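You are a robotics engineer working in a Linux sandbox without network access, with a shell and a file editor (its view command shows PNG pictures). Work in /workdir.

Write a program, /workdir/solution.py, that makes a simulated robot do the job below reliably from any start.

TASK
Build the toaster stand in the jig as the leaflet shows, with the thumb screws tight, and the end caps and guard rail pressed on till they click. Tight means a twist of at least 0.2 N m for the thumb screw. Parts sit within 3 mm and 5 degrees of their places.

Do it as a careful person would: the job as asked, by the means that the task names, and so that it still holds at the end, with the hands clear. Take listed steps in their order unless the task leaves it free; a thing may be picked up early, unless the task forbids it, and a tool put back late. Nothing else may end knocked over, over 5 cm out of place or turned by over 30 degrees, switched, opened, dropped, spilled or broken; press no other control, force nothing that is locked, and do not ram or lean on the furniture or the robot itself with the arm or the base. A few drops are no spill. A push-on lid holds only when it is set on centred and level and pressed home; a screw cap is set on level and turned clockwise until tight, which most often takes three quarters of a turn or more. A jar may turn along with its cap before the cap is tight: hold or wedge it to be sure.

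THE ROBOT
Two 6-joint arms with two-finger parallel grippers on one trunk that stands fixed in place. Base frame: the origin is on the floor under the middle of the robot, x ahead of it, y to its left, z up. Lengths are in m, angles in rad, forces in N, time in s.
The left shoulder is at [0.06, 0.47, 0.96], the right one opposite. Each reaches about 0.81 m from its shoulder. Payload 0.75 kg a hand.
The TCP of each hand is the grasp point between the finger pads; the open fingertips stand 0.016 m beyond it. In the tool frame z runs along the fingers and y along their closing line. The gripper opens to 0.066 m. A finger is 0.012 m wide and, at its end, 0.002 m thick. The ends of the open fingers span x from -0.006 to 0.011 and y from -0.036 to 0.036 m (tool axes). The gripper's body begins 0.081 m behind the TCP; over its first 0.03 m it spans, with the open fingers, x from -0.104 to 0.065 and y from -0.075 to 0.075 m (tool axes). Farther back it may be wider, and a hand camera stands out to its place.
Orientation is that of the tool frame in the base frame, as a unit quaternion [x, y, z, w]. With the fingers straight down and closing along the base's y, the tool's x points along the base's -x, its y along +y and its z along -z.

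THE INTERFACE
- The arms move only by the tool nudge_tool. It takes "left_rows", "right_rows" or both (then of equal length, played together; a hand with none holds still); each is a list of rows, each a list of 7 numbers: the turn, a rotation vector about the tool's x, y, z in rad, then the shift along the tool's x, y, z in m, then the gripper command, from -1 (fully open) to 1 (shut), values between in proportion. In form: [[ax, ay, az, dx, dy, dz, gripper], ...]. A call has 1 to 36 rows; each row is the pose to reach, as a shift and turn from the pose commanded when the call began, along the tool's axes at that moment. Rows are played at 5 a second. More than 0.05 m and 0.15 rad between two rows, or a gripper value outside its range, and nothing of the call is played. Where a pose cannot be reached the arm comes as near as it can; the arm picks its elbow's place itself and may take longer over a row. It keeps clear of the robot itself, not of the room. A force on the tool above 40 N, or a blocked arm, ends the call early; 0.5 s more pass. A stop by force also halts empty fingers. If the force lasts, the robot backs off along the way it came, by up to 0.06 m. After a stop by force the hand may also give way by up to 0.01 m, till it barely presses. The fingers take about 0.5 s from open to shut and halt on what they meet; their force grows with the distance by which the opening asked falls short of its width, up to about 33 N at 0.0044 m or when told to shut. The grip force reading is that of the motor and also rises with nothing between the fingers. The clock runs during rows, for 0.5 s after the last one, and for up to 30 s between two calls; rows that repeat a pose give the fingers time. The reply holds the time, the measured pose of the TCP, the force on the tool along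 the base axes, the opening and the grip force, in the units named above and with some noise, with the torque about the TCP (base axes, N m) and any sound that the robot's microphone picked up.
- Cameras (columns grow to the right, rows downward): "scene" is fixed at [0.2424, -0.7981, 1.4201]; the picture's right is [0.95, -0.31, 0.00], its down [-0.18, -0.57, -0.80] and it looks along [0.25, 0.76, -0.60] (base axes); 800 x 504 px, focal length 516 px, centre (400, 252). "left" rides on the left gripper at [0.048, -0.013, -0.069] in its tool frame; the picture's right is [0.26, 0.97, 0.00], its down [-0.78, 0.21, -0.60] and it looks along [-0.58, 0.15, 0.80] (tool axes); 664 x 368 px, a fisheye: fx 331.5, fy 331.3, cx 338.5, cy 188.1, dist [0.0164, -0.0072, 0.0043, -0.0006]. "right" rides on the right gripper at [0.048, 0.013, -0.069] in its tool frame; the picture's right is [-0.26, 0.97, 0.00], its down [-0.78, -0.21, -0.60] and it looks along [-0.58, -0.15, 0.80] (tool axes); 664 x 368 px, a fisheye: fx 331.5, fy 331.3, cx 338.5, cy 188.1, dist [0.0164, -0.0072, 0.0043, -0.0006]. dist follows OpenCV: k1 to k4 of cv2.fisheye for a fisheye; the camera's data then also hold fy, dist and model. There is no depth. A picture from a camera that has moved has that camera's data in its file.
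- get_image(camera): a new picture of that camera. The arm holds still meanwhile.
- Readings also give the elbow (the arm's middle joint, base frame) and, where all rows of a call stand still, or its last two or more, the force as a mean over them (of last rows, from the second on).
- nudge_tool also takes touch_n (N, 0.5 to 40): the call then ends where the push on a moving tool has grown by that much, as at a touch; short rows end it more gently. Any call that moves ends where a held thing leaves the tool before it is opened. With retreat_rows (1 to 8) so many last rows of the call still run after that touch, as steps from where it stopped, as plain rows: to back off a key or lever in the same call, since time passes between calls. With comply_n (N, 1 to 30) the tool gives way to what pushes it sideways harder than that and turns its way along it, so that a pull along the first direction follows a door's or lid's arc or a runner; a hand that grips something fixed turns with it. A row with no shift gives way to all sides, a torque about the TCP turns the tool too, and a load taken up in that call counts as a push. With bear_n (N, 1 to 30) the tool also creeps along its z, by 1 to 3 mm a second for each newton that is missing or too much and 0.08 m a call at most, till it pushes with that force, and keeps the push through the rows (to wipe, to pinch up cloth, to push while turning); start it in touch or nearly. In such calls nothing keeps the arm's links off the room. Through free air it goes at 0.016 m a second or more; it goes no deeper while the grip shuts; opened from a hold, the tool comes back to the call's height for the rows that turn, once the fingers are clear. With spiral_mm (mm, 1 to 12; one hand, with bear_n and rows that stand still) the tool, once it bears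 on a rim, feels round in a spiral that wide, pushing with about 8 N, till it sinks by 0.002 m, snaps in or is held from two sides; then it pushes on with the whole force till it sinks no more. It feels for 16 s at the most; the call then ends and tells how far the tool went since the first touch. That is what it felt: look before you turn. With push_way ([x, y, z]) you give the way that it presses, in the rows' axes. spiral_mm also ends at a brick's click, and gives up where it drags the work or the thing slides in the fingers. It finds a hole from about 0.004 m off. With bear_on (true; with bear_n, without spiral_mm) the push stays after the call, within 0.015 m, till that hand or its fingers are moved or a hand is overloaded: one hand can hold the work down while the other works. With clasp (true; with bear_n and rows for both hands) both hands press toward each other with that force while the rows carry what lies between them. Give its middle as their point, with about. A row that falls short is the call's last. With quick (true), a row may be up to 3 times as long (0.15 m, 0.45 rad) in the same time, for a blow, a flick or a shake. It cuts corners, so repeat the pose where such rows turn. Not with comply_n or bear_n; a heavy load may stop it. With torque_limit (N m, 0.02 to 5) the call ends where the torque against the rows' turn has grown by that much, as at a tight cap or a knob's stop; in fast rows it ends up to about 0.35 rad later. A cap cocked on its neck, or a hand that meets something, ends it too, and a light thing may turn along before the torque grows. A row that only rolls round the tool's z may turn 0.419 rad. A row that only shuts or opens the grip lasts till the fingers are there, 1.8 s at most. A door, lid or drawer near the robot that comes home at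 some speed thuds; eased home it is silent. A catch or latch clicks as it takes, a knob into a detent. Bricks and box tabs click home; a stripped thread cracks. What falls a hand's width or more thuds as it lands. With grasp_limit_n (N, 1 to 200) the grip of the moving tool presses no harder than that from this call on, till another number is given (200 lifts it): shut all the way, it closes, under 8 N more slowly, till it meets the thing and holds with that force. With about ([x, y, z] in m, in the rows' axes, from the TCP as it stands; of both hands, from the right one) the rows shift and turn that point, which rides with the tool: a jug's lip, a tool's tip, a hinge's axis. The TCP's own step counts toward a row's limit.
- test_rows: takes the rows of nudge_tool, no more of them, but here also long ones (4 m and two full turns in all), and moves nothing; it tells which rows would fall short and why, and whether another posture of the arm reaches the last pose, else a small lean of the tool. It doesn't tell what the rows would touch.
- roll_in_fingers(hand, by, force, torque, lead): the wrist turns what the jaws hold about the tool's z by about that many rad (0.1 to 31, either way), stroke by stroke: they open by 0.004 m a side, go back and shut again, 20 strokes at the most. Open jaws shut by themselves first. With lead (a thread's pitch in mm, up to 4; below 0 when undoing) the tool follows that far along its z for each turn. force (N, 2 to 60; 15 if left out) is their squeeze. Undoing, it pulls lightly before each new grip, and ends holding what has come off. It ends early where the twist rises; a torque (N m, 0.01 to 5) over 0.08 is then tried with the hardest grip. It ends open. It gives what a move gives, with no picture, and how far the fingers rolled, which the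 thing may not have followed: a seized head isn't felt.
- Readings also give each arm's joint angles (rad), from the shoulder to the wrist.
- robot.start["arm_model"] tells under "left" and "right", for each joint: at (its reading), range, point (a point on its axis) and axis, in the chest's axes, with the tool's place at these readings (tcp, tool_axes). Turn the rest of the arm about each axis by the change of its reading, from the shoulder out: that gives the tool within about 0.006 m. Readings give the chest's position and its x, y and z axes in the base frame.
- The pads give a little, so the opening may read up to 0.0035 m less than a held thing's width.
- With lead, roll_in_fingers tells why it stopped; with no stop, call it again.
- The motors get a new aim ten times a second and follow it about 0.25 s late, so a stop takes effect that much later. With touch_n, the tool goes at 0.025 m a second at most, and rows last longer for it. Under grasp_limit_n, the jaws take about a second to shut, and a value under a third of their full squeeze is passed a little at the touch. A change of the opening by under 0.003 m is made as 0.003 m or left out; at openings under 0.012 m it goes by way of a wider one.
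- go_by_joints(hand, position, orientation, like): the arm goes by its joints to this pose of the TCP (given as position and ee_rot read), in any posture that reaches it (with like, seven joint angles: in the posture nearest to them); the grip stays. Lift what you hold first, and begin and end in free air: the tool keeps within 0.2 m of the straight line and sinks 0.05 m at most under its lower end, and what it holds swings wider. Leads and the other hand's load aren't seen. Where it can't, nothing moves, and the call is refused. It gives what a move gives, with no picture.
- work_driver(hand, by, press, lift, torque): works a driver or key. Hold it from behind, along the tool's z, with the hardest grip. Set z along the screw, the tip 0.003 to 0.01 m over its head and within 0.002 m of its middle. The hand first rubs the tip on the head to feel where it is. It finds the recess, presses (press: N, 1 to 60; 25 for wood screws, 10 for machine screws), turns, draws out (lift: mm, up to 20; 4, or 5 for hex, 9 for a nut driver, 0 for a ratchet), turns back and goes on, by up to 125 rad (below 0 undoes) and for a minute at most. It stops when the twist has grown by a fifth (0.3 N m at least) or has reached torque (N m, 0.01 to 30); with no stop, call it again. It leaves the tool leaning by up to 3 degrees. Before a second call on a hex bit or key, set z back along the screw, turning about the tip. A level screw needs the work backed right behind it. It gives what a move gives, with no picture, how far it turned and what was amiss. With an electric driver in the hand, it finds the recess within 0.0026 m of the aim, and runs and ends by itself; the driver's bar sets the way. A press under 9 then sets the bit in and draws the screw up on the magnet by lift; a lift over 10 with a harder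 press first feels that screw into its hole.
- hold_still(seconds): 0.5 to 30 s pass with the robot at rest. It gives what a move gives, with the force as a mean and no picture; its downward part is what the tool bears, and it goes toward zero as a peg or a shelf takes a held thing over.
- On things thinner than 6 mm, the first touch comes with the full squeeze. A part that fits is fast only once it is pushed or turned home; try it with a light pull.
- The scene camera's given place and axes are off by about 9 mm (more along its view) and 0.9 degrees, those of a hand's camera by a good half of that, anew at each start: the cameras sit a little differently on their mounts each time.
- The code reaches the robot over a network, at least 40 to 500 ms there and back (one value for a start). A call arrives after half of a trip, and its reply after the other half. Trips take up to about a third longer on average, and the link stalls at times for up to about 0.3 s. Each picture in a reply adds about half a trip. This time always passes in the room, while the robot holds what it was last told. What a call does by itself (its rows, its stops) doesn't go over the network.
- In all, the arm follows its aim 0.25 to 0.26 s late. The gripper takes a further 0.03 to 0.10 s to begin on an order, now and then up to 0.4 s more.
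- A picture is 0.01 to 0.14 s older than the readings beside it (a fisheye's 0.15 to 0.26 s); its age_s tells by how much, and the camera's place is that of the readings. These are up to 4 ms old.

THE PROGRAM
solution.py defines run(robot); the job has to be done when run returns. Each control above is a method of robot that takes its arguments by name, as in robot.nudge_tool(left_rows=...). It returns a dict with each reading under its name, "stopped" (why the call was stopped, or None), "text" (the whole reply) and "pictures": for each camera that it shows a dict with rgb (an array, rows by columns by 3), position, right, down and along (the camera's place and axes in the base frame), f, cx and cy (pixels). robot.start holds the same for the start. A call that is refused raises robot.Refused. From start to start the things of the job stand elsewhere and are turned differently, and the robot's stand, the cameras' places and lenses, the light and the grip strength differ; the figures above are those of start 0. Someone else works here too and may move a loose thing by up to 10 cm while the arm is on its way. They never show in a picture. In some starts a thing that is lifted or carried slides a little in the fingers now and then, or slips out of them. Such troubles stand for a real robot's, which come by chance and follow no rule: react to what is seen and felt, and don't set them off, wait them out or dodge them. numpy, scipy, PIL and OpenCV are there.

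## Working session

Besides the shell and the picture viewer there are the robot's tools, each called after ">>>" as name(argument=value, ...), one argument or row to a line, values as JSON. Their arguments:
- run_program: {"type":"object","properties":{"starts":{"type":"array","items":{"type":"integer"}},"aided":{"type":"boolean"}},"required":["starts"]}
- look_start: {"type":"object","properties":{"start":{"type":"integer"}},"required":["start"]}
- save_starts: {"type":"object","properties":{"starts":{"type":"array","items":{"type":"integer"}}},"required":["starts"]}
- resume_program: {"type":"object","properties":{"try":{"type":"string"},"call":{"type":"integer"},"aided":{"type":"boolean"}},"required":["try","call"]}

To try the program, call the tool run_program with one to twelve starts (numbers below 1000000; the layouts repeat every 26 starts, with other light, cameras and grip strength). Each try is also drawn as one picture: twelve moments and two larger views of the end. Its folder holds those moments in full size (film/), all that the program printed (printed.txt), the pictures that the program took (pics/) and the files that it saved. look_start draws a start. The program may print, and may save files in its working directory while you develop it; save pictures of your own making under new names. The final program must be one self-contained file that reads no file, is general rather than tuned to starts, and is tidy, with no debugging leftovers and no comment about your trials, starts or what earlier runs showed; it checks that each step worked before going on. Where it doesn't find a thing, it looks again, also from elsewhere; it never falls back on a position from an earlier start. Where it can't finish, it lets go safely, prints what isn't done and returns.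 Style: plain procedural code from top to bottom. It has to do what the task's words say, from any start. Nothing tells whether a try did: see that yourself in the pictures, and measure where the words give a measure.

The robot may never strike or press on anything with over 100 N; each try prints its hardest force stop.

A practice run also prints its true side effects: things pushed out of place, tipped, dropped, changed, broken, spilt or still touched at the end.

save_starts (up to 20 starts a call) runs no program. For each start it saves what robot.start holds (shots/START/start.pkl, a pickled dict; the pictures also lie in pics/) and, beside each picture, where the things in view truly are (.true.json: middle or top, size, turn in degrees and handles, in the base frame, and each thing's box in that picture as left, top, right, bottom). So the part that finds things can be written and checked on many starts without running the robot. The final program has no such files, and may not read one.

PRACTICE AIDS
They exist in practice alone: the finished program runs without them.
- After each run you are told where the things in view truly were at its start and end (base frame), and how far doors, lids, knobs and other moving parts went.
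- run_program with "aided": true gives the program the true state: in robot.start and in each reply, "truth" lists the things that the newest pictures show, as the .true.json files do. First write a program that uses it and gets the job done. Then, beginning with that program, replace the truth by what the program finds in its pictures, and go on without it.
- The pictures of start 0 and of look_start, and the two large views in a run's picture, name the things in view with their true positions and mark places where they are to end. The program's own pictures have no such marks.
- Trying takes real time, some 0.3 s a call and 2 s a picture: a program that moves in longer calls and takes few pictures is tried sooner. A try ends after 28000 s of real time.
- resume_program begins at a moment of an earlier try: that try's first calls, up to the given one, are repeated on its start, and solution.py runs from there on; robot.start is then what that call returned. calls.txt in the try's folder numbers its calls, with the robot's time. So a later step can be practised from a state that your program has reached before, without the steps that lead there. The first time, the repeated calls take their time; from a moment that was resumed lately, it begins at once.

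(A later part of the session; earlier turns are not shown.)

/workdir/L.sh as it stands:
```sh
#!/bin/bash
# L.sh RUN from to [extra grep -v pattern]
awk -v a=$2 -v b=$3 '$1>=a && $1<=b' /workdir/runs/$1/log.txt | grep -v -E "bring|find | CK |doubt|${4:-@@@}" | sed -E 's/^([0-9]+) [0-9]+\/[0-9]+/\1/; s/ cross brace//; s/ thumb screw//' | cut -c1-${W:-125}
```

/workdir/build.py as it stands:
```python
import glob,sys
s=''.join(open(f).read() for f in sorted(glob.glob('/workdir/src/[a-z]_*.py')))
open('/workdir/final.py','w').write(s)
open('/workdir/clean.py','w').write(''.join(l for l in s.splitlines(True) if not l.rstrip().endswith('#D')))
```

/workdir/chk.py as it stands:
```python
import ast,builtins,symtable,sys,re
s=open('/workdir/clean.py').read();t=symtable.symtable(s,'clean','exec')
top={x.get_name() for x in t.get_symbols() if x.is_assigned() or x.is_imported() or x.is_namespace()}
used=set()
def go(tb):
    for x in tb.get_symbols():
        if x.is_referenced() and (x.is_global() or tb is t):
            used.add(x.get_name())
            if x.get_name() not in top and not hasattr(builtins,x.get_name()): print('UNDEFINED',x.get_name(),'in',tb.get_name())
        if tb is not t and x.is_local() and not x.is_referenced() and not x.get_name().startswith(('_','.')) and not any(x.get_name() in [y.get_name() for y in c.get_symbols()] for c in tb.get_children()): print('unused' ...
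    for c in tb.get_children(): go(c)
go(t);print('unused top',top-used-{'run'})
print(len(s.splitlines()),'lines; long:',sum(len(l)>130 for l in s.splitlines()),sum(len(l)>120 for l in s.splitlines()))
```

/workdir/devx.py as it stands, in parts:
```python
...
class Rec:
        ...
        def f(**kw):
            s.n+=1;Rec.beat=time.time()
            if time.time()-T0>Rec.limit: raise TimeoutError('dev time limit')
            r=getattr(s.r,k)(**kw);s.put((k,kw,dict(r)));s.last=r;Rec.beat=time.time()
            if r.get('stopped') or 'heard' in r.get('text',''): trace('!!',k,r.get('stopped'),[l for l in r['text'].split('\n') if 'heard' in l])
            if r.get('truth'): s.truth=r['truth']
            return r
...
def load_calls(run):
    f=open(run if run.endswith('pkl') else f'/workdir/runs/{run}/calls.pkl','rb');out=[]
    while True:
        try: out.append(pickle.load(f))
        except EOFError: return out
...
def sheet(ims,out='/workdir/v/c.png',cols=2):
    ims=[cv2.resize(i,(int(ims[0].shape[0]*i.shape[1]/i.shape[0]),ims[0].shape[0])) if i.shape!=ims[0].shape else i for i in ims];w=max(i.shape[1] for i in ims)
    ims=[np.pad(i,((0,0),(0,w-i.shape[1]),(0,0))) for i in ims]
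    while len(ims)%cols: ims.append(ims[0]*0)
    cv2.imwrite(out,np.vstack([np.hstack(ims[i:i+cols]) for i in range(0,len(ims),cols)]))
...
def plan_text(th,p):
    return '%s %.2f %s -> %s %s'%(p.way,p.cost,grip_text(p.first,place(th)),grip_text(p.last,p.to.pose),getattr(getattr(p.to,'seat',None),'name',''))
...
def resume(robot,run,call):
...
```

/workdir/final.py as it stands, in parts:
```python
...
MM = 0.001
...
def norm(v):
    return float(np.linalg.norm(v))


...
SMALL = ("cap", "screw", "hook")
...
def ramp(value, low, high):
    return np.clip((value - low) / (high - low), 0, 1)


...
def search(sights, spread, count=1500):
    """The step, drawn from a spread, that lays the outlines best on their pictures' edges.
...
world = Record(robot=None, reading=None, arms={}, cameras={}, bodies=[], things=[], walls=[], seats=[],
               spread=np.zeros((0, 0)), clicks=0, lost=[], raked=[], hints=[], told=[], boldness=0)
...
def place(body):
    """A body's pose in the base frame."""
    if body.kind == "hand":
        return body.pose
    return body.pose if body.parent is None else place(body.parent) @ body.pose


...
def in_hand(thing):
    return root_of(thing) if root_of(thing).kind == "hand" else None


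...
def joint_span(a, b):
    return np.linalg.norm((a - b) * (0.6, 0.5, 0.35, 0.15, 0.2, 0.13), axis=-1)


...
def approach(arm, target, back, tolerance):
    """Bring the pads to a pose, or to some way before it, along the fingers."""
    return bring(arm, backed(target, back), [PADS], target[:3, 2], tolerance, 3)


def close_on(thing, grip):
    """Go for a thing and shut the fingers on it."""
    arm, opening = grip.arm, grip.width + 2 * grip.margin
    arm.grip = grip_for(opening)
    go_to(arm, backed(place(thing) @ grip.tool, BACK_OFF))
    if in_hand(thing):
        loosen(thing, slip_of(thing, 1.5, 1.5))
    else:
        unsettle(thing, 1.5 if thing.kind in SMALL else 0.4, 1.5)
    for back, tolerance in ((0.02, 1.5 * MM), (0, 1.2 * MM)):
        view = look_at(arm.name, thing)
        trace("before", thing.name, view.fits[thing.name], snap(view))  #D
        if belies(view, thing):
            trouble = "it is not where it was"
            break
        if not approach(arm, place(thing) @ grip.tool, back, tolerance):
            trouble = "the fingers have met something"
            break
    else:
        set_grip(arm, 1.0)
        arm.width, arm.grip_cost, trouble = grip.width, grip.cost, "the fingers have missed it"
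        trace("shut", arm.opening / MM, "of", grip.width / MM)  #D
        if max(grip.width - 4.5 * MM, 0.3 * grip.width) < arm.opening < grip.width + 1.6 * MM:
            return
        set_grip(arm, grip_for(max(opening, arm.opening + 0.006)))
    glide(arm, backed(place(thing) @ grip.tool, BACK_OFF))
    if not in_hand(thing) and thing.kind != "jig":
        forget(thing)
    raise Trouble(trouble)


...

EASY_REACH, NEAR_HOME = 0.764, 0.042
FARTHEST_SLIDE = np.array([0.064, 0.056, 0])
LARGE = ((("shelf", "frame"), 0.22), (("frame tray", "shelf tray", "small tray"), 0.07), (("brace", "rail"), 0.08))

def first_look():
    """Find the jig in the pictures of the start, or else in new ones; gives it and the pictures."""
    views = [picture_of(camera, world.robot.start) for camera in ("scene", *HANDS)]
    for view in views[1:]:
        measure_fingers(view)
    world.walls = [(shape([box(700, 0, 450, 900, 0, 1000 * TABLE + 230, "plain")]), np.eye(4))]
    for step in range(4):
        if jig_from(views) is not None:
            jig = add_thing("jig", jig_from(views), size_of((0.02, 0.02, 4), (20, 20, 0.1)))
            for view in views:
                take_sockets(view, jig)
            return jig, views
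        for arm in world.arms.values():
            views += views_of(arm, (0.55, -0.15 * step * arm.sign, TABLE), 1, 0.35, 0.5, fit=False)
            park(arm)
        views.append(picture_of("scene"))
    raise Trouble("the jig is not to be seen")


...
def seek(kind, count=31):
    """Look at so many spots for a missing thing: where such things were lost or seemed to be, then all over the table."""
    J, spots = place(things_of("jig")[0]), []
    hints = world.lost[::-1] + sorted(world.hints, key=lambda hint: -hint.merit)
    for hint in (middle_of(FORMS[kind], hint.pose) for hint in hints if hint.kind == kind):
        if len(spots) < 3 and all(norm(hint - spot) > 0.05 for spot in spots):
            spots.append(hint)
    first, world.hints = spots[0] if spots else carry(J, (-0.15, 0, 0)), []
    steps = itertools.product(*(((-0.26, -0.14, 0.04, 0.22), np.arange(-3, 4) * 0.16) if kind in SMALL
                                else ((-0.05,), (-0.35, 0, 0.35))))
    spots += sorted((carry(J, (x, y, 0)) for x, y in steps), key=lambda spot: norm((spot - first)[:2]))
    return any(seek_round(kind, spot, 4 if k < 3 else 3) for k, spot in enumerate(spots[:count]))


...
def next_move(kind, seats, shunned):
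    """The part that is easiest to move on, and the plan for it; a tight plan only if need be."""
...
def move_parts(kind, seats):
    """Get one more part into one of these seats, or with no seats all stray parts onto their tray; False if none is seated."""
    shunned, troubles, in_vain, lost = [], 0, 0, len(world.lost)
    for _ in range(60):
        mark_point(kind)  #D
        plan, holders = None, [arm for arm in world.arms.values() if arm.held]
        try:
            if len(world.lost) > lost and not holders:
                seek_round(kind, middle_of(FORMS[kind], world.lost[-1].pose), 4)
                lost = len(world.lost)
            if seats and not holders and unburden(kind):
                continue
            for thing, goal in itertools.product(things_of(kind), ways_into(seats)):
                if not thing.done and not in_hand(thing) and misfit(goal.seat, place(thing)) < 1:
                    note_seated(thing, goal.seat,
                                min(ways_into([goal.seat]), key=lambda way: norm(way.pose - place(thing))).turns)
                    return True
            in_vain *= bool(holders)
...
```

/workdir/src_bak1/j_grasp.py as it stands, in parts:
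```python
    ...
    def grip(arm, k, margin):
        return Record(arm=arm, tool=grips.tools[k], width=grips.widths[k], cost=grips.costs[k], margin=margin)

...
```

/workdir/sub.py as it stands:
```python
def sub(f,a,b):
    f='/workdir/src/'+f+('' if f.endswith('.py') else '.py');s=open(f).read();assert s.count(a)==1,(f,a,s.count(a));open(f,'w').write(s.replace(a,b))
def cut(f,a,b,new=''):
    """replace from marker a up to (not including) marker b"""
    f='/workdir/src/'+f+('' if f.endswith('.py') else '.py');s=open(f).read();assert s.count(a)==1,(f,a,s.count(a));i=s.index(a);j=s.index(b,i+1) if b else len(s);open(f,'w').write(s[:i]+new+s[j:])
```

```bash
cd /workdir && python - <<'E'
exec(open('sub.py').read())
sub('l_hands','''    """Go for a thing and shut the fingers on it."""
    arm, opening = grip.arm, grip.width + 2 * grip.margin
''','''    """Go for a thing and shut the fingers on it; with a small one in the other hand, they may meet that hand instead."""
    arm, opening = grip.arm, grip.width + 2 * grip.margin
    giver = thing.kind in SMALL and in_hand(thing)
    stood = giver and tcp_read(giver)
''')
sub('l_hands','''        if not approach(arm, place(thing) @ grip.tool, back, tolerance):
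            trouble = "the fingers have met something"
''','''        if not approach(arm, place(thing) @ grip.tool, back, tolerance) or giver and norm(tcp_read(giver) - stood) > 5 * MM:
            trouble = "the fingers have met something"
''')
sub('l_hands','''max(grip.width - 4.5 * MM, 0.3 * grip.width)''','''max(grip.width - (2.5 if giver else 4.5) * MM, 0.3 * grip.width)''')
sub('l_hands','''def close_on(thing, grip):''','''def tcp_read(arm):
    return np.array(world.reading[arm.name + "_position"])


def close_on(thing, grip):''')
sub('z_job','''EASY_REACH, NEAR_HOME = 0.764, 0.042
''','''EASY_REACH, NEAR_HOME, PATIENCE = 0.764, 0.042, 5400
''')
sub('z_job','''def first_look():''','''def is_late():
    return world.reading["time"] > PATIENCE


def first_look():''')
sub('z_job','''for k, spot in enumerate(spots[:count]))''','''for k, spot in enumerate(spots[:count]) if not is_late())''')
sub('z_job','''        plan, holders = None, [arm for arm in world.arms.values() if arm.held]
        try:
''','''        plan, holders = None, [arm for arm in world.arms.values() if arm.held]
        if is_late() and not holders:
            break
        try:
''')
E
python build.py; python chk.py | grep -v '^unused '; grep -n "def take_reading" -A22 final.py; grep -n "def in_hand" -A3 final.py;  W=130 ./L.sh 051_start217 118 330 'view \|find \|bring ' | sed 's/(the readings.*//; s/: the force on the tool passed its limit//' | awk '/!! nudge/{n++; if(n>2) next} !/!! nudge/{if(n>2) print "   ...",n,"stops"; n=0} {print}' | head -70
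```

```text
3610 lines; long: 0 79
910:def take_reading(reading):
911-    world.reading = reading
912-    for arm in world.arms.values():
913-        set_joints(arm, read_joints(arm, reading))
914-        arm.opening = reading[arm.name + "_opening"]
915-
916-
917-def set_up(robot):
918-    start = robot.start
919-    world.robot, world.bodies, world.things, world.spread = robot, [], [], np.zeros((0, 0))
920-    for name, sign in zip(HANDS, SIDES):
921-        shoulder = np.round(np.add(start["chest position"], start["arm_model"][name]["point"][1]), 3)
922-        arm = Record(kind="hand", name=name, sign=sign, shoulder=shoulder, errors=np.zeros(len(ERROR_SIZE)), held=None,
923-                     grip=-1.0, balked=False)
924-        arm.q = arm.aim = read_joints(arm, start)
925-        world.arms[name] = enrol(arm, np.diag(ERROR_SIZE ** 2))
926-    take_reading(start)
927-    for name in (*HANDS, "scene"):
928-        T, arm = make_view(name, start["pictures"][name]).pose, world.arms.get(name)
929-        camera = Record(kind="camera", parent=arm, pose=T if arm is None else inverse(arm.pose) @ T)
930-        world.cameras[name] = enrol(camera, size_of(0.45, 4.5) if arm else size_of(0.8, 10))
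931-
932-
871:def in_hand(thing):
872-    return root_of(thing) if root_of(thing).kind == "hand" else None
873-
874-
120 held 0.77 126.0 [0.0 -0.1 -0.0 -0.1 0.0 -0.2] op 2.9
120 view right (0.74 134) 
120 PLAN hook 30 direct 5.75 r t79 az-6 m5 [-19   0 -48] -> r t29 az-76 m9 [-19   0 -48]  0
123 held 0.76 133.0 [0.7 -0.5 0.5 -0.6 -0.0 0.1] op 2.9
123 view right (0.77 137) 
128 put down (0.86 100) 
128 PLAN none
128 PLAN frame 8 direct 3.95 r t90 az-92 m9 [ 62   3 162] -> r t90 az90 m9 [ 62   3 162] left side frame 0
132 before frame 8 (0.77 609) 
134 before frame 8 (0.79 514) 
136 shut 14.6 of 15.0
137 lifted 14.6
138 held 0.78 464.0 [0.0 0.0 -0.0 -0.0 -0.0 -0.0] op 14.6
138 view right (0.78 457) 
138 PLAN frame 8 direct 4.13 r t89 az-93 m5 [ 64   0 163] -> r t90 az94 m9 [ 64   0 163] left side frame 0
143 follow up shelf tray 10 False 0.53 0.53 [502.8 273.1 740.2]
146 held far 0.37 1088.0 [1.8 4.8 19.1 -12.7 21.9 -6.0]
146 held 0.30 995.0 [-0.4 -4.3 0.1 -0.7 -0.1 -1.9] op 14.3
148 held far 0.79 1558.0 [3.8 3.3 39.7 -25.8 45.7 -1.2]
148 held 0.30 1474.0 [-0.4 -4.3 0.1 -0.7 -0.1 -1.9] op 14.3
148 view right (0.73 440) 
148 view left (0.81 660) 
148 view left (0.83 468) 
148 TROUBLE it has turned in the fingers
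148 PLAN frame 8 hand over 4.76 r t91 az95 m5 [ 67  -1 163] -> l t23 az40 m9 [ 19   0 164]  0
149 !! nudge_tool stopped in row 3 (right hand) at 40 N 
151 !! nudge_tool stopped in row 14 (right hand) at 40 N 
151 TROUBLE there is no way there
151 PLAN frame 8 hand over 4.64 r t89 az94 m5 [ 67  -1 163] -> l t93 az-70 m9 [ 19  -3 162]  0
152 !! nudge_tool stopped in row 14 (right hand) at 40 N 
153 !! nudge_tool stopped in row 10 (right hand) at 40 N 
153 TROUBLE there is no way there
153 PLAN frame 8 hand over 5.11 r t90 az93 m5 [ 67  -1 163] -> l t95 az-80 m9 [ 24  -4 162]  0
154 !! nudge_tool stopped in row 10 (right hand) at 40 N 
155 !! nudge_tool stopped in row 11 (right hand) at 40 N 
155 TROUBLE there is no way there
155 PLAN frame 8 hand over 6.50 r t90 az93 m5 [ 67  -1 163] -> l t89 az-47 m9 [-23  -4 162]  0
156 !! nudge_tool stopped in row 8 (right hand) at 40 N 
157 !! nudge_tool stopped in row 14 (right hand) at 40 N 
157 TROUBLE there is no way there
157 PLAN none
157 PLAN back hand over 4.81 r t91 az92 m5 [ 67  -1 163] -> l t25 az-119 m5 [ 11   0 164] 
158 !! nudge_tool stopped in row 15 (right hand) at 40 N 
159 !! nudge_tool stopped in row 15 (right hand) at 40 N 
159 TROUBLE there is no way there
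159 PLAN none
159 PLAN back hand over 4.78 r t90 az96 m5 [ 67  -1 163] -> l t30 az-130 m5 [ 11   0 164] 
160 !! nudge_tool stopped in row 15 (right hand) at 40 N 
161 !! nudge_tool stopped in row 9 (right hand) at 40 N 
161 TROUBLE there is no way there
161 PLAN none
161 PLAN back hand over 4.51 r t91 az98 m5 [ 67  -1 163] -> l t27 az-125 m5 [ -4   0 164] 
162 !! nudge_tool stopped in row 14 (right hand) at 40 N 
163 !! nudge_tool stopped in row 20 (right hand) at 40 N 
163 TROUBLE there is no way there
163 PLAN none
163 PLAN back hand over 4.75 r t89 az99 m5 [ 67  -1 163] -> l t18 az-139 m5 [ 17   0 166] 
164 !! nudge_tool stopped in row 22 (right hand) at 40 N 
165 !! nudge_tool stopped in row 6 (right hand) at 40 N 
165 TROUBLE there is no way there
165 PLAN none
165 PLAN back hand over 4.83 r t89 az103 m5 [ 67  -1 163] -> l t27 az-128 m5 [ 17   0 166] 
166 !! nudge_tool stopped in row 11 (right hand) at 40 N 
167 !! nudge_tool stopped in row 11 (right hand) at 40 N 
167 TROUBLE there is no way there
167 PLAN none
167 PLAN back hand over 4.77 r t89 az105 m5 [ 67  -1 163] -> l t14 az-139 m5 [ 12   0 165] 
168 !! nudge_tool stopped in row 6 (right hand) at 40 N 
169 !! nudge_tool stopped in row 7 (right hand) at 40 N 
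169 TROUBLE there is no way there
```

```bash
cd /workdir && W=150 ./L.sh 051_start217 176 260 'view \|find \|bring \|!! nudge\|PLAN none' | head -32; python - <<'E'
exec(open('/workdir/final.py').read());exec(open('/workdir/devx.py').read())
C=load_calls('051_start217')
for i in list(range(136,146))+list(range(149,215,3)):
    k,kw,r=C[i]
    if k!='get_image':
        h='right'
        print(i,list(kw)[0][0],len(list(kw.values())[0]),np.round(np.array(r[h+'_position'])*1000).astype(int).tolist(),r[h+'_force'],r[h+'_opening'],np.round(r[h+'_joint angles'],2).tolist(),(r.get('stopped') or '')[:18])
import glob
fs=sorted(glob.glob('runs/051_start217/snap/*.jpg'),key=lambda f:int(f.split('/')[-1][:-4]));fs=[f for f in fs if 137<=int(f.split('/')[-1][:-4])<=150];print(fs)
sheet([cv2.imread(f) for f in fs[:4]])
E
```

```text
176 !! nudge_tool stopped in row 9 (right hand): the force on the tool passed its limit at 40 N (the readings are from after the stop); the commanded 
177 !! nudge_tool stopped in row 9 (right hand): the force on the tool passed its limit at 40 N (the readings are from after the stop); the commanded 
177 TROUBLE there is no way there
177 PLAN frame 8 hand over 5.02 r t91 az110 m5 [ 67  -1 163] -> l t30 az31 m9 [ 19   0 164]  0
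178 !! nudge_tool stopped in row 15 (right hand): the force on the tool passed its limit at 40 N (the readings are from after the stop); the commanded
179 !! nudge_tool stopped in row 15 (right hand): the force on the tool passed its limit at 40 N (the readings are from after the stop); the commanded
179 TROUBLE there is no way there
179 PLAN frame 8 hand over 6.04 r t91 az109 m5 [ 67  -1 163] -> l t84 az-44 m9 [ 21  -4 162]  0
180 !! nudge_tool stopped in row 9 (right hand): the force on the tool passed its limit at 40 N (the readings are from after the stop); the commanded 
181 !! nudge_tool stopped in row 6 (right hand): the force on the tool passed its limit at 40 N (the readings are from after the stop); the commanded 
181 TROUBLE there is no way there
181 PLAN frame 8 hand over 5.49 r t91 az108 m5 [ 67  -1 163] -> l t101 az-71 m9 [ 24  -4 162]  0
182 !! nudge_tool stopped in row 5 (right hand): the force on the tool passed its limit at 40 N (the readings are from after the stop); the commanded 
183 !! nudge_tool stopped in row 8 (right hand): the force on the tool passed its limit at 40 N (the readings are from after the stop); the commanded 
183 TROUBLE there is no way there
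183 PLAN frame 8 hand over 6.57 r t91 az108 m5 [ 67  -1 163] -> l t12 az60 m9 [  4   0 164]  0
184 !! nudge_tool stopped in row 5 (right hand): the force on the tool passed its limit at 40 N (the readings are from after the stop); the commanded 
185 !! nudge_tool stopped in row 4 (right hand): the force on the tool passed its limit at 40 N (the readings are from after the stop); the commanded 
185 TROUBLE there is no way there
185 PLAN none
185 PLAN back hand over 4.63 r t90 az108 m5 [ 67  -1 163] -> l t31 az-107 m5 [ 17   0 166] 
186 !! nudge_tool stopped in row 11 (right hand): the force on the tool passed its limit at 40 N (the readings are from after the stop); the commanded
187 !! nudge_tool stopped in row 13 (right hand): the force on the tool passed its limit at 40 N (the readings are from after the stop); the commanded
187 TROUBLE there is no way there
187 PLAN none
187 PLAN back hand over 4.79 r t90 az110 m5 [ 67  -1 163] -> l t21 az-154 m5 [ -4   0 164] 
188 !! nudge_tool stopped in row 6 (right hand): the force on the tool passed its limit at 40 N (the readings are from after the stop); the commanded 
189 !! nudge_tool stopped in row 9 (right hand): the force on the tool passed its limit at 40 N (the readings are from after the stop); the commanded 
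189 TROUBLE there is no way there
189 PLAN none
189 PLAN back hand over 4.64 r t90 az111 m5 [ 67  -1 163] -> l t40 az-110 m5 [-19   0 163] 
190 !! nudge_tool stopped in row 5 (right hand): the force on the tool passed its limit at 40 N (the readings are from after the stop); the commanded 
136 r 1 [544, -433, 900] [15.0, 7.6, -1.9] 0.0146 [0.44, 1.04, 0.0, 1.03, -1.23, 1.97, -2.54] 
137 r 6 [544, -433, 941] [18.9, 9.6, -11.2] 0.0146 [0.44, 0.96, 0.0, 1.05, -1.26, 2.0, -2.6] 
139 r 34 [506, 18, 1086] [11.0, 18.3, -6.0] 0.0146 [0.99, 0.49, 0.0, 1.32, -1.59, 0.54, -1.78] 
140 r 30 [368, 76, 1067] [-4.8, -8.0, -3.6] 0.0143 [1.06, 0.35, 0.0, 1.42, -0.07, 0.31, -1.14] 
141 r 28 [307, 124, 1138] [-6.5, -9.1, -1.8] 0.0143 [1.06, 0.36, 0.0, 1.39, 1.59, 0.4, -0.6] 
142 r 21 [503, 87, 979] [-17.4, -13.4, 1.5] 0.0143 [0.68, 1.03, 0.0, 0.87, 1.88, 0.98, -0.35] 
144 l 12 [503, 87, 979] [-13.7, -10.6, 1.0] 0.0143 [0.68, 1.03, 0.0, 0.86, 1.88, 0.98, -0.35] 
145 l 1 [503, 87, 979] [-13.8, -9.9, 0.3] 0.0143 [0.68, 1.03, 0.0, 0.86, 1.88, 0.98, -0.35] 
149 r 7 [494, 93, 958] [-13.3, -11.0, -0.9] 0.0148 [0.7, 1.03, 0.0, 0.91, 1.88, 0.95, -0.34] stopped in row 3 (
152 r 36 [504, 93, 979] [-5.4, -4.3, -0.5] 0.0146 [0.69, 1.03, 0.0, 0.86, 1.86, 0.94, -0.31] stopped in row 14 
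155 r 36 [507, 97, 999] [-9.8, -8.4, -0.3] 0.0146 [0.69, 1.02, 0.0, 0.8, 1.82, 0.91, -0.26] stopped in row 11 
158 r 36 [500, 104, 1016] [-17.0, -13.5, -0.8] 0.0146 [0.7, 1.02, 0.0, 0.76, 1.8, 0.92, -0.23] stopped in row 15 
161 r 36 [484, 109, 1032] [0.9, 1.3, -0.9] 0.0146 [0.71, 1.01, 0.0, 0.73, 1.77, 0.96, -0.18] stopped in row 9 (
164 r 36 [452, 122, 1016] [0.4, -0.3, -1.2] 0.0146 [0.75, 1.0, 0.0, 0.77, 1.74, 1.0, -0.17] stopped in row 22 
167 r 36 [440, 126, 1029] [2.8, 3.0, -0.5] 0.0146 [0.76, 1.0, 0.0, 0.74, 1.72, 1.03, -0.14] stopped in row 11 
170 r 36 [420, 128, 1020] [-11.9, -11.8, -1.2] 0.0146 [0.78, 1.0, 0.0, 0.77, 1.71, 1.08, -0.16] stopped in row 21 
173 r 36 [414, 128, 1039] [-3.8, -4.2, -0.8] 0.0146 [0.78, 0.99, 0.0, 0.73, 1.71, 1.1, -0.16] stopped in row 7 (
176 r 36 [410, 132, 1054] [4.3, 3.5, -0.7] 0.0146 [0.79, 0.99, 0.0, 0.71, 1.72, 1.1, -0.17] stopped in row 9 (
179 r 36 [417, 132, 1065] [-18.3, -16.8, -3.0] 0.0146 [0.78, 0.98, 0.0, 0.69, 1.7, 1.08, -0.18] stopped in row 15 
182 r 36 [419, 133, 1072] [-4.6, -5.9, -1.4] 0.0146 [0.78, 0.97, 0.0, 0.67, 1.7, 1.06, -0.15] stopped in row 5 (
185 r 36 [419, 133, 1068] [-3.0, -2.6, -1.4] 0.0146 [0.78, 0.97, 0.0, 0.68, 1.69, 1.06, -0.13] stopped in row 4 (
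188 r 36 [405, 134, 1080] [-12.6, -12.0, -3.0] 0.0146 [0.8, 0.96, 0.0, 0.65, 1.66, 1.09, -0.09] stopped in row 6 (
191 r 36 [398, 134, 1085] [-8.1, -8.1, -1.5] 0.0146 [0.8, 0.96, 0.0, 0.64, 1.66, 1.11, -0.09] stopped in row 6 (
194 r 36 [393, 133, 1095] [1.0, 2.5, 0.2] 0.0146 [0.8, 0.96, 0.0, 0.62, 1.63, 1.13, -0.07] stopped in row 6 (
197 r 36 [383, 137, 1091] [2.9, 4.0, -0.5] 0.0146 [0.82, 0.94, 0.0, 0.66, 1.66, 1.13, -0.11] stopped in row 27 
200 r 36 [371, 134, 1097] [1.9, 1.7, 0.2] 0.0146 [0.82, 0.91, 0.0, 0.69, 1.65, 1.15, -0.1] stopped in row 8 (
203 r 25 [316, 126, 1003] [4.5, 3.8, -1.3] 0.0146 [0.87, 0.87, 0.0, 0.96, 1.5, 1.22, -0.19] 
209 l 4 [315, 126, 1001] [-0.1, 0.6, -1.5] 0.0146 [0.87, 0.87, 0.0, 0.96, 1.5, 1.22, -0.19] 
212 r 5 [339, 93, 1009] [15.9, 16.8, -3.9] 0.0325 [0.8, 0.82, 0.0, 1.03, 1.48, 1.28, -0.24] 
['runs/051_start217/snap/138.jpg', 'runs/051_start217/snap/146.jpg', 'runs/051_start217/snap/148.jpg']
```

View /workdir/v/c.png

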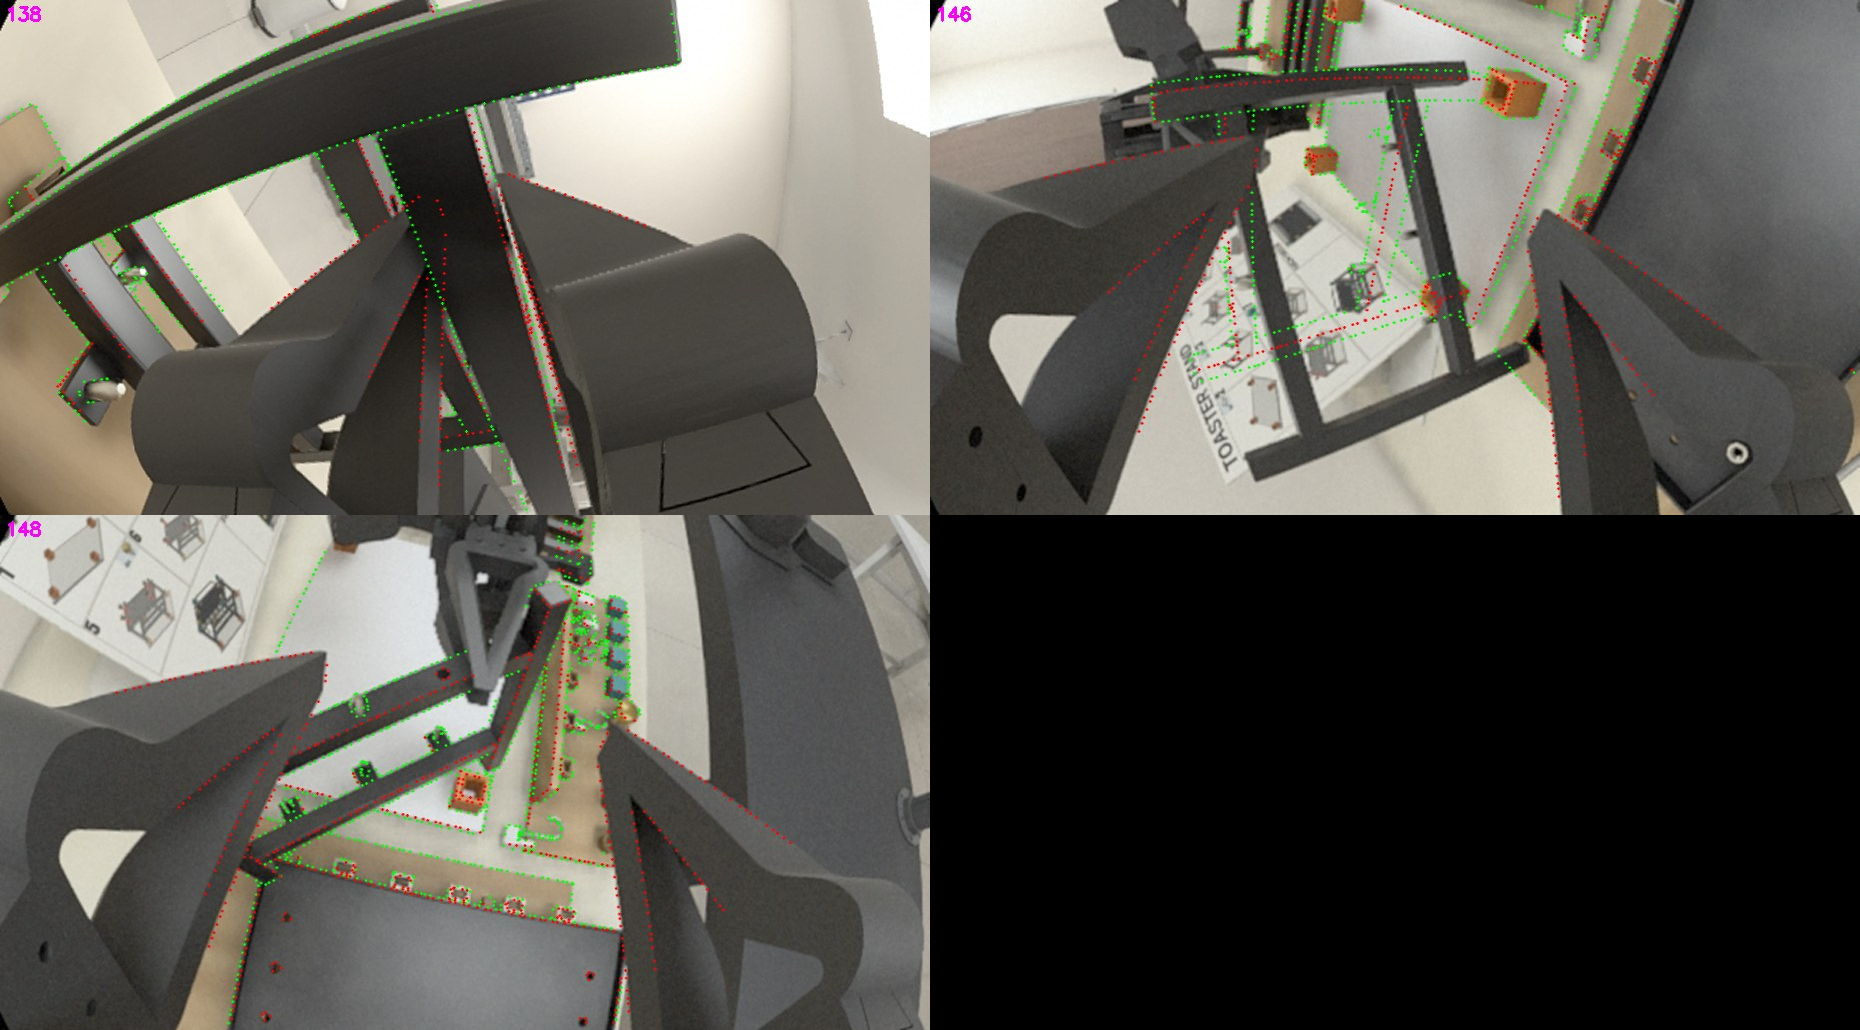

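```bash
cd /workdir && python - <<'E'
import glob,re
for run in sorted(glob.glob('runs/0[345][4519]_start*')):
    if run[5:8] not in('039','044','045','051'): continue
    try: L=open(run+'/log.txt').read().split('\n')
    except Exception: continue
    P=[(i,l) for i,l in enumerate(L) if 'PLAN frame' in l]
    if not P: continue
    end=P[-1][0]+14
    out=[]
    for k,(i,l) in enumerate(P[:6]):
        m=re.search(r'frame \d+ (\w+)[a-z ]* (\S+) (\w) t(\d+) az(\S+) m\d \[ *(-?\d+).*-> (\w) t(\d+) az(\S+) m\d \[ *(-?\d+)',l)
        if m and ('m9' in l.split('->')[0] ): out.append('%s %s %s t%s x%s>%s t%s az%s x%s'%(m[1][0],m[2],m[3],m[4],m[6],m[7],m[8],m[9],m[10]))
    seg=L[P[0][0]:end]
    tr=sum('TROUBLE' in l for l in seg);st=sum('40 N' in l for l in seg)
    if tr or st or any(abs(int(x))>30 for o in out for x in re.findall(r'x(-?\d+)',o)): print(run[5:],'L%d'%(int(run.split('start')[1])%26),out,'tr',tr,'stops',st)
E
grep -n "def weight_cost" -A22 src/j_grasp.py; grep -n "def way_cost" -A16 src/j_grasp.py; grep -n "def plan_move" -A50 src/j_grasp.py
```

```text
039_start106 L2 ['d 4.67 r t90 x68>r t90 az90 x68', 'd 1.61 r t20 x2>r t20 az0 x2'] tr 0 stops 0
039_start112 L8 ['d 3.72 r t90 x62>r t90 az90 x62', 'd 1.44 r t20 x2>r t20 az0 x2'] tr 0 stops 0
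039_start142 L12 ['h 5.73 r t20 x17>l t82 az-108 x64', 'd 1.48 r t30 x16>r t30 az-0 x16'] tr 0 stops 0
039_start148 L18 ['d 4.15 r t90 x68>r t90 az90 x68', 'd 1.67 r t20 x2>r t20 az0 x2'] tr 0 stops 0
039_start149 L19 ['h 5.18 r t20 x2>l t87 az-97 x64', 'd 1.72 r t30 x16>r t30 az-0 x16'] tr 0 stops 0
039_start153 L23 ['d 3.82 r t90 x68>r t90 az90 x68', 'd 1.65 r t20 x2>r t20 az0 x2'] tr 0 stops 0
039_start155 L25 ['h 5.25 r t20 x2>l t75 az-53 x47', 'd 1.54 r t20 x2>r t20 az0 x2'] tr 0 stops 0
044_start157 L1 ['d 4.37 r t90 x68>r t90 az91 x68', 'd 1.69 r t20 x2>r t20 az0 x2'] tr 0 stops 0
044_start160 L4 ['h 5.10 r t10 x2>l t75 az-44 x47', 'd 1.68 r t30 x-19>r t30 az1 x-19'] tr 0 stops 0
044_start161 L5 ['d 4.05 r t90 x68>r t90 az90 x68', 'd 1.67 r t20 x2>r t20 az-0 x2'] tr 0 stops 0
044_start165 L9 ['d 3.94 r t90 x62>r t90 az90 x62', 'd 1.58 r t20 x2>r t20 az-0 x2'] tr 0 stops 0
044_start167 L11 ['d 3.83 r t90 x68>r t90 az90 x68', 'd 1.67 r t20 x2>r t20 az-0 x2'] tr 0 stops 0
044_start168 L12 ['h 5.95 r t20 x11>l t96 az-135 x64', 'd 1.48 r t30 x16>r t30 az0 x16'] tr 1 stops 0
044_start169 L13 ['d 3.39 r t90 x62>r t90 az90 x62', 'd 1.56 r t20 x2>r t20 az-0 x2'] tr 0 stops 0
044_start175 L19 ['h 5.30 r t20 x2>l t84 az-131 x64', 'd 1.59 r t30 x16>r t30 az0 x16'] tr 0 stops 0
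045_start184 L2 ['d 4.73 r t90 x68>r t90 az90 x68'] tr 28 stops 51
045_start187 L5 ['d 4.01 r t90 x68>r t90 az90 x68', 'd 1.66 r t20 x2>r t20 az0 x2'] tr 0 stops 0
045_start190 L8 ['d 3.74 r t90 x62>r t90 az90 x62', 'd 1.44 r t20 x2>r t20 az0 x2'] tr 0 stops 0
045_start191 L9 ['d 3.91 r t90 x62>r t90 az90 x62'] tr 35 stops 68
045_start194 L12 ['h 5.81 r t30 x16>l t95 az-102 x64', 'd 1.48 r t30 x16>r t30 az0 x16'] tr 0 stops 0
045_start201 L19 ['h 5.12 r t10 x17>l t90 az-124 x64', 'd 1.73 r t30 x16>r t30 az-0 x16'] tr 0 stops 0
045_start203 L21 ['d 3.83 r t90 x68>r t90 az90 x68', 'd 1.66 r t20 x2>r t20 az-0 x2'] tr 0 stops 0
045_start205 L23 ['d 3.79 r t90 x68>r t90 az90 x68', 'd 1.66 r t20 x2>r t20 az0 x2'] tr 0 stops 0
051_start213 L5 ['d 4.03 r t90 x68>r t90 az90 x68', 'd 1.66 r t20 x2>r t20 az-0 x2'] tr 0 stops 0
051_start216 L8 ['d 3.72 r t90 x62>r t90 az90 x62', 'd 1.44 r t20 x2>r t20 az0 x2'] tr 0 stops 0
051_start217 L9 ['d 3.95 r t90 x62>r t90 az90 x62'] tr 27 stops 51
051_start219 L11 ['d 3.80 r t90 x68>r t90 az90 x68', 'd 1.66 r t20 x2>r t20 az-0 x2'] tr 0 stops 0
051_start220 L12 ['h 5.73 r t20 x2>l t88 az-120 x64', 'd 1.48 r t30 x16>r t30 az0 x16'] tr 0 stops 0
051_start221 L13 ['d 3.39 r t90 x62>r t90 az90 x62', 'd 1.57 r t20 x2>r t20 az0 x2'] tr 0 stops 0
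109:def way_cost(thing, a, b):
110-    """How long the way between joint angles is; on a very long one the shelf would be rolled over."""
111-    return (0.5 + 8 * thing.mass) * joint_span(a, b) + 20 * (thing.kind == "shelf") * ramp(np.abs(a - b).max(-1), 2.3, 3)
112-
113-
114-def room_cost(arm, tools, widths, lift, placed):
115-    """How tight it is for the hand to get to these poses and lift from them, and the margin to open the fingers by."""
116-    def gap(chosen, poses, openings):
117-        return np.concatenate([room_gap(hand_at(arm, poses[part], openings[part]), placed)
118-                               for part in np.array_split(chosen, len(chosen) // 300 + 1)]) + 0.8 * MM * world.boldness
119-
120-    margins = np.array(MARGINS + (LEAST_MARGIN,) * (world.boldness > 0))
121-    gaps, free = np.full((len(margins), len(tools)), -1.0), np.arange(len(tools))
122-    for k in reversed(range(len(margins))):
123-        gaps[k, free] = gap(free, tools, widths + 2 * margins[k])
124-        free = free[gaps[k, free] > 0]
125-    free = np.nonzero(gaps[-1] > 0)[0]
347:def plan_move(thing, goals, lodgings, shunned):
348-    """The next leg of the easiest way of a thing to one of its goals, or None: two grips and what lies between."""
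349-    arms, holder = list(world.arms.values()), in_hand(thing)
350-    grips, starts, ends, plans = grips_with_own(holder) if holder else grips_of(thing.kind), {}, {}, []
351-    for arm in arms:
352-        own = (np.arange(len(grips.costs)) == 0) & (arm is holder)
353-        starts[arm.name] = costs_in_place(arm, grips, own) if holder else costs_of_taking(arm, thing, grips)
354-        ends[arm.name] = costs_of_leaving(arm, thing, grips, goals, hover_of(thing.kind))
355-        ends[arm.name].costs += 2 * grips.costs
356-        for grip in shunned:
357-            if grip.arm is arm and arm is not holder:
358-                (ends if holder else starts)[arm.name].costs += 2 * ramp(abs(grips.tools - grip.tool).max((1, 2)), 0.6, 0)
359-    if not any(np.isfinite(end.costs).any() for end in ends.values()):
360-        return None
361-    if not any(np.isfinite(start.costs).any() for start in starts.values()):
362-        raked = sum(norm(spot - place(thing)[:3, 3]) < 0.012 for spot in world.raked)
363-        return raking_plan(thing) if raked < 2 * world.boldness and thing.kind in (*SMALL, "brace") else None
364-
365-    def carrying(way, arm, end, more):
366-        start = starts[arm.name]
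367-        total = start.costs + end.costs + way_cost(thing, start.q, end.q) + more
368-        k = total.argmin()
369-        return Record(way=way, cost=total[k], first=grip_of(arm, grips, k, start.margins[k]),
370-                      last=grip_of(arm, grips, k, end.margins[k]), to=end.goals[k])
371-
372-    def handing(arm, end):
373-        return hand_over_plan(thing, grips, arm, starts[arm.name], end)
374-
375-    def good_enough():
376-        return cheapest(plans) and cheapest(plans).cost < 3 + 2 * bool(holder)
377-
378-    plans += [carrying("direct", arm, ends[arm.name], -grips.costs) for arm in arms]
379-    if not good_enough():
380-        plans += [handing(arm, ends[other_arm(arm).name]) for arm in arms]
381-    stops = [] if good_enough() or not goals[0].seat else stations_for(thing) + lodgings
382-    stops = stops and stops_on_the_way(thing, grips, stops, ends)
383-    if stops:
384-        plans += [carrying("stop", arm, costs_of_leaving(arm, thing, grips, stops, 0.03, some_of(starts[arm.name].costs, 40)), 0)
385-                  for arm in arms]
386-    if stops and not cheapest(plans):
387-        chosen = some_of(grips.costs, 250)
388-        plans += [handing(arm, costs_of_leaving(other_arm(arm), thing, grips, stops[:20], 0.03, chosen)) for arm in arms]
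389-    if world.boldness and not holder and thing.kind in SMALL:
390-        anyhow = {name: Record(**vars(start), goals=goals[:1] * len(grips.costs)) for name, start in starts.items()}
391-        plans += [carrying("set aside", arm, anyhow[arm.name], 15) for arm in arms]
392-    return cheapest(plans)
```

```bash
cd /workdir && python - <<'E'
exec(open('sub.py').read())
sub('j_grasp','''    """How long the way between joint angles is; on a very long one the shelf would be rolled over."""
    return (0.5 + 8 * thing.mass) * joint_span(a, b) + 20 * (thing.kind == "shelf") * ramp(np.abs(a - b).max(-1), 2.3, 3)
''','''    """How long the way between joint angles is; on a very long one the shelf or a frame would swing in the fingers."""
    swings = thing.kind in ("shelf", "frame")
    return (0.5 + 8 * thing.mass) * joint_span(a, b) + 20 * swings * ramp(np.abs(a - b).max(-1), 2.3, 3)
''')
E
python build.py; cat > t100.py <<'E'
import sys,glob,re
exec(open('/workdir/final.py').read());exec(open('/workdir/devx.py').read())
def trace(*a): pass
for run in sys.argv[1:]:
    L=open(f'runs/{run}/log.txt').read().split('\n')
    i=[k for k,l in enumerate(L) if 'PLAN frame' in l][0];ck=int(L[i].split()[0])
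    resume(None,run,ck)
    seats=[s for s in world.seats if s.kind=='frame' and not s.thing][:1]
    plan,thing=next_move('frame',seats,[])
    print(run,'L%d'%(int(run.split('start')[1])%26),'was',' '.join(L[i].split()[5:9]),'| now',plan_text(thing,plan) if plan else None,world.boldness,flush=True)
E
(python t100.py 051_start2{12,13,14,15,16,17,18,19,20,21,22,23} > o1.txt 2>&1 &  python t100.py 045_start{182,184,187,190,191,192,194,196,201,203,205,206} 044_start157 > o2.txt 2>&1; wait); cat o1.txt o2.txt | cut -c1-160
```

```text
051_start212 L4 was hand over 4.62 r | now hand over 4.98 r t10 az2 m9 [  2   0 166] -> l t91 az-100 m9 [ 64  -4 162]  0
051_start213 L5 was direct 4.03 r t90 | now hand over 5.22 r t90 az-90 m9 [-62   3 162] -> l t33 az-55 m9 [-16   0 167]  0
051_start214 L6 was direct 2.72 r t90 | now direct 3.47 r t30 az-180 m9 [ 19   0 164] -> r t30 az0 m9 [ 19   0 164] left side frame 0
051_start215 L7 was direct 2.72 r t90 | now direct 3.23 r t30 az-180 m9 [ 19   0 164] -> r t30 az0 m9 [ 19   0 164] left side frame 0
051_start216 L8 was direct 3.72 r t90 | now hand over 5.21 r t0 az-24 m9 [-12   0 166] -> l t82 az-81 m9 [ 21  -4 162]  0
051_start217 L9 was direct 3.95 r t90 | now hand over 4.89 r t90 az-77 m9 [-69   2 162] -> l t37 az-66 m9 [-16   0 167]  0
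051_start218 L10 was direct 2.56 r t20 | now direct 2.56 r t20 az180 m9 [ 19   0 164] -> r t20 az-0 m9 [ 19   0 164] left side frame 0
051_start219 L11 was direct 3.80 r t90 | now hand over 5.06 r t20 az-0 m9 [  2   0 166] -> l t72 az-49 m9 [ 47   0 166]  0
051_start220 L12 was hand over 5.73 r | now hand over 5.76 r t20 az0 m9 [ 11   0 164] -> l t89 az-130 m9 [ 64  -4 162]  0
051_start221 L13 was direct 3.39 r t90 | now hand over 4.86 r t0 az162 m9 [-12   0 166] -> l t88 az-99 m9 [ 26  -1 162]  0
051_start222 L14 was direct 2.96 r t90 | now hand over 5.10 r t10 az2 m9 [-13   0 166] -> l t90 az-103 m9 [ 21  -4 162]  0
051_start223 L15 was direct 2.90 r t90 | now hand over 5.47 r t0 az-71 m9 [  3   0 166] -> l t89 az-112 m9 [ 63  -4 162]  0
045_start182 L0 was hand over 4.82 r | now hand over 5.18 r t90 az-90 m9 [-25   3 162] -> l t91 az-111 m9 [ 26  -1 162]  0
045_start184 L2 was direct 4.73 r t90 | now hand over 4.66 r t10 az-1 m9 [-13   0 166] -> l t87 az-95 m9 [ 21  -4 162]  0
045_start187 L5 was direct 4.01 r t90 | now hand over 4.87 r t0 az153 m9 [-12   0 166] -> l t86 az-93 m9 [ 21  -4 162]  0
045_start190 L8 was direct 3.74 r t90 | now hand over 4.77 r t0 az-99 m9 [-12   0 166] -> l t90 az-91 m9 [ 21  -4 162]  0
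045_start191 L9 was direct 3.91 r t90 | now hand over 4.95 r t90 az-62 m9 [-21   4 162] -> l t94 az-134 m9 [ 26  -1 162]  0
045_start192 L10 was direct 2.56 r t20 | now direct 2.56 r t20 az180 m9 [ 19   0 164] -> r t20 az1 m9 [ 19   0 164] left side frame 0
045_start194 L12 was hand over 5.81 r | now hand over 5.64 r t30 az0 m9 [ 16   0 167] -> l t92 az-130 m9 [ 64  -4 162]  0
045_start196 L14 was direct 2.94 r t90 | now hand over 5.31 r t0 az-40 m9 [-12   0 166] -> l t89 az-93 m9 [ 26  -2 162]  0
045_start201 L19 was hand over 5.12 r | now hand over 5.13 r t20 az-1 m9 [  2   0 166] -> l t89 az-130 m9 [ 64  -4 162]  0
045_start203 L21 was direct 3.83 r t90 | now hand over 4.91 r t0 az58 m9 [-12   0 166] -> l t88 az-99 m9 [ 26  -1 162]  0
045_start205 L23 was direct 3.79 r t90 | now hand over 4.84 r t90 az-75 m9 [-63   4 162] -> l t36 az-88 m9 [-16   0 167]  0
045_start206 L24 was hand over 4.86 r | now hand over 4.84 r t0 az-163 m9 [-12   0 166] -> l t95 az-96 m9 [ 21  -4 162]  0
044_start157 L1 was direct 4.37 r t90 | now hand over 5.12 r t90 az-44 m9 [-26   0 162] -> l t30 az-94 m9 [ 45   0 167]  0
```

```bash
cd /workdir && grep -n "way_cost" src/*.py; grep -n "def weight_cost" -A14 final.py; grep -n '"frame"' src/j_grasp.py; grep -n "def grips_of" -A32 src/j_grasp.py
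```

```text
src/j_grasp.py:109:def way_cost(thing, a, b):
src/j_grasp.py:277:                    + way_cost(thing, readings_for(arm, poses @ tools), q)
src/j_grasp.py:368:        total = start.costs + end.costs + way_cost(thing, start.q, end.q) + more
1252:def weight_cost(thing, poses, grips):
1253-    """How near the thing's weight comes to twisting it out of each grip."""
1254-    lever = (inverse(grips) @ np.append(thing.form.centre, 1))[..., :3]
1255-    torques = 9.81 * thing.mass * np.cross(lever, (poses @ grips)[..., 2, :3])
1256-    return ((torques / HOLDING_TORQUES) ** 2).sum(-1)
1257-
1258-
1259-def least_bend(mass):
1260-    """With the elbow straighter than this, friction and a load together read as a force that stops the arm."""
1261-    return 4.4 * mass - 0.6 - 0.1 * world.boldness
1262-
1263-
1264-def joint_span(a, b):
1265-    return np.linalg.norm((a - b) * (0.6, 0.5, 0.35, 0.15, 0.2, 0.13), axis=-1)
1266-
7:PICK_LIFTS = {"frame": 0.04, "brace": 0.035, "shelf": 0.04, "screw": 0.035, "cap": 0.03, "rail": 0.04, "hook": 0.035}
25:    if kind == "frame":
111:    swings = thing.kind in ("shelf", "frame")
59:def grips_of(kind):
60-    """The poses of the tool on a thing, in the thing's axes, with their widths and how little each is liked."""
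61-    if kind not in GRIPS:
62-        tools, widths, costs = map(np.array, zip(*itertools.chain(*pinches_of(kind))))
63-        clear = np.ones(len(tools), bool)
64-        for arm, back in itertools.product(world.arms.values(), (0, 0.012, 0.025)):
65-            balls = hand_at(arm, backed(tools, back), widths + 2 * MARGINS[-1])
66-            clear &= gap_to(balls.reshape(-1, 4), FORMS[kind], np.eye(4)).reshape(len(tools), -1).min(1) > 1.5 * MM
67-        GRIPS[kind] = Record(tools=tools[clear], widths=widths[clear], costs=costs[clear])
68-    return GRIPS[kind]
69-
70-
71-def backed(T, distance):
72-    return T @ pose((0, 0, -distance))
73-
74-
75-def raised(T, height):
76-    return pose(height * Z) @ T
77-
78-
79-def drawn_forth(T):
80-    """The shelf's pose when it has been drawn toward the robot and away from the frame beside it."""
81-    ahead = carry(inverse(things_of("jig")[0].pose), T[:3, 3])[0]
82-    return T @ pose((0.018, -np.clip(ahead + 0.121, 0.04, 0.06) * np.sign(T[0, 1]), 0))
83-
84-
85-def tipping(T):
86-    """The shelf's poses as the side with the pockets is raised about the other, and then all of it."""
87-    starts = [T @ pose((-0.018 * min(1, k / 5), 0, 0)) for k in range(17)]
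88-    poses = [turned(start, 4 * k * DEG * T[:3, 1], carry(start, (0.085, 0, 0))) for k, start in enumerate(starts)]
89-    return np.array(poses + [raised(poses[-1], 0.04)])
90-
91-
```

```bash
cd /workdir && sed -n 12,40p src/j_grasp.py
```

```text
    """Grips across a place of a thing (mm), leaning by each tilt about the closing line, either way round."""
    found = []
    for tilt, side, depth in itertools.product(tilts, SIDES, depths):
        R = axes_from(turn(closing * tilt * DEG) @ approach, side * closing)
        found.append((pose((centre - R @ (3, 0, depth)) * MM, R), width * MM, cost + 0.012 * max(depth - 6, 0) ** 2))
    return found


def pinches_of(kind):
    fan, half, ring = range(-90, 91, 10), range(-60, 61, 15), range(-180, 180, 10)
    if kind == "jig":
        return [pinches((-POST_X, y * FRAME_Y, z), axis, -Z, 28, fan, [6, 10]) for y in SIDES
                for z in (32, 39) for axis in (X, Y)]
    if kind == "frame":
        top = [pinches((x, 0, 162.5), Y, -Z, 15, fan, [3]) for x in range(-60, 61, 15)]
        return top + [pinches((x, 0, 162.5), Z, y * Y, 15, half, [3], 0.5) for x in (-65, -22, 22, 65) for y in SIDES]
    if kind == "brace":
        flat = [pinches((x, 0, 0), Y, -Z, 15, np.arange(-60, 61, 7.5), [6, 10]) for x in range(-60, 61, 10)]
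        corners = [pinches((x, 0, 0), turn(X * roll * DEG) @ Y, turn(X * roll * DEG) @ -Z, 21.1, range(-40, 41, 10), [4, 7],
                           0.8 + (x / 60) ** 2) for x in range(-80, 81, 20) for roll in (-50, -41, 41, 50)]
        return flat + corners + [pinches((x, 0, 5), Y, -Z, 15, [0], [13], 2.0) for x in (-20, 0, 20)]
    if kind == "shelf":
        tilts = (*range(-25, 26, 5), -60, -45, -35, 35, 45, 60)
        pocket = [pinches((-97.3, 0, z), X, -Z, 14.6, tilts, [9], 0.15 * (z - 13)) for z in (13, 14, 15)]
        return pocket + [pinches((-91, y, 9), Z, X, 18, half, [-8]) for y in (-38, -32, -25, 25, 32, 38)]
    if kind == "rail":
        return [pinches((x, 0, 61), turn(X * roll * DEG) @ Y, turn(X * roll * DEG) @ -Z, 6, half, [6, 14],
                        0.4 * (abs(roll) < 40) + (x / 80) ** 2) for x in range(-60, 61, 30) for roll in range(-90, 91, 15)]
    if kind == "screw":
```

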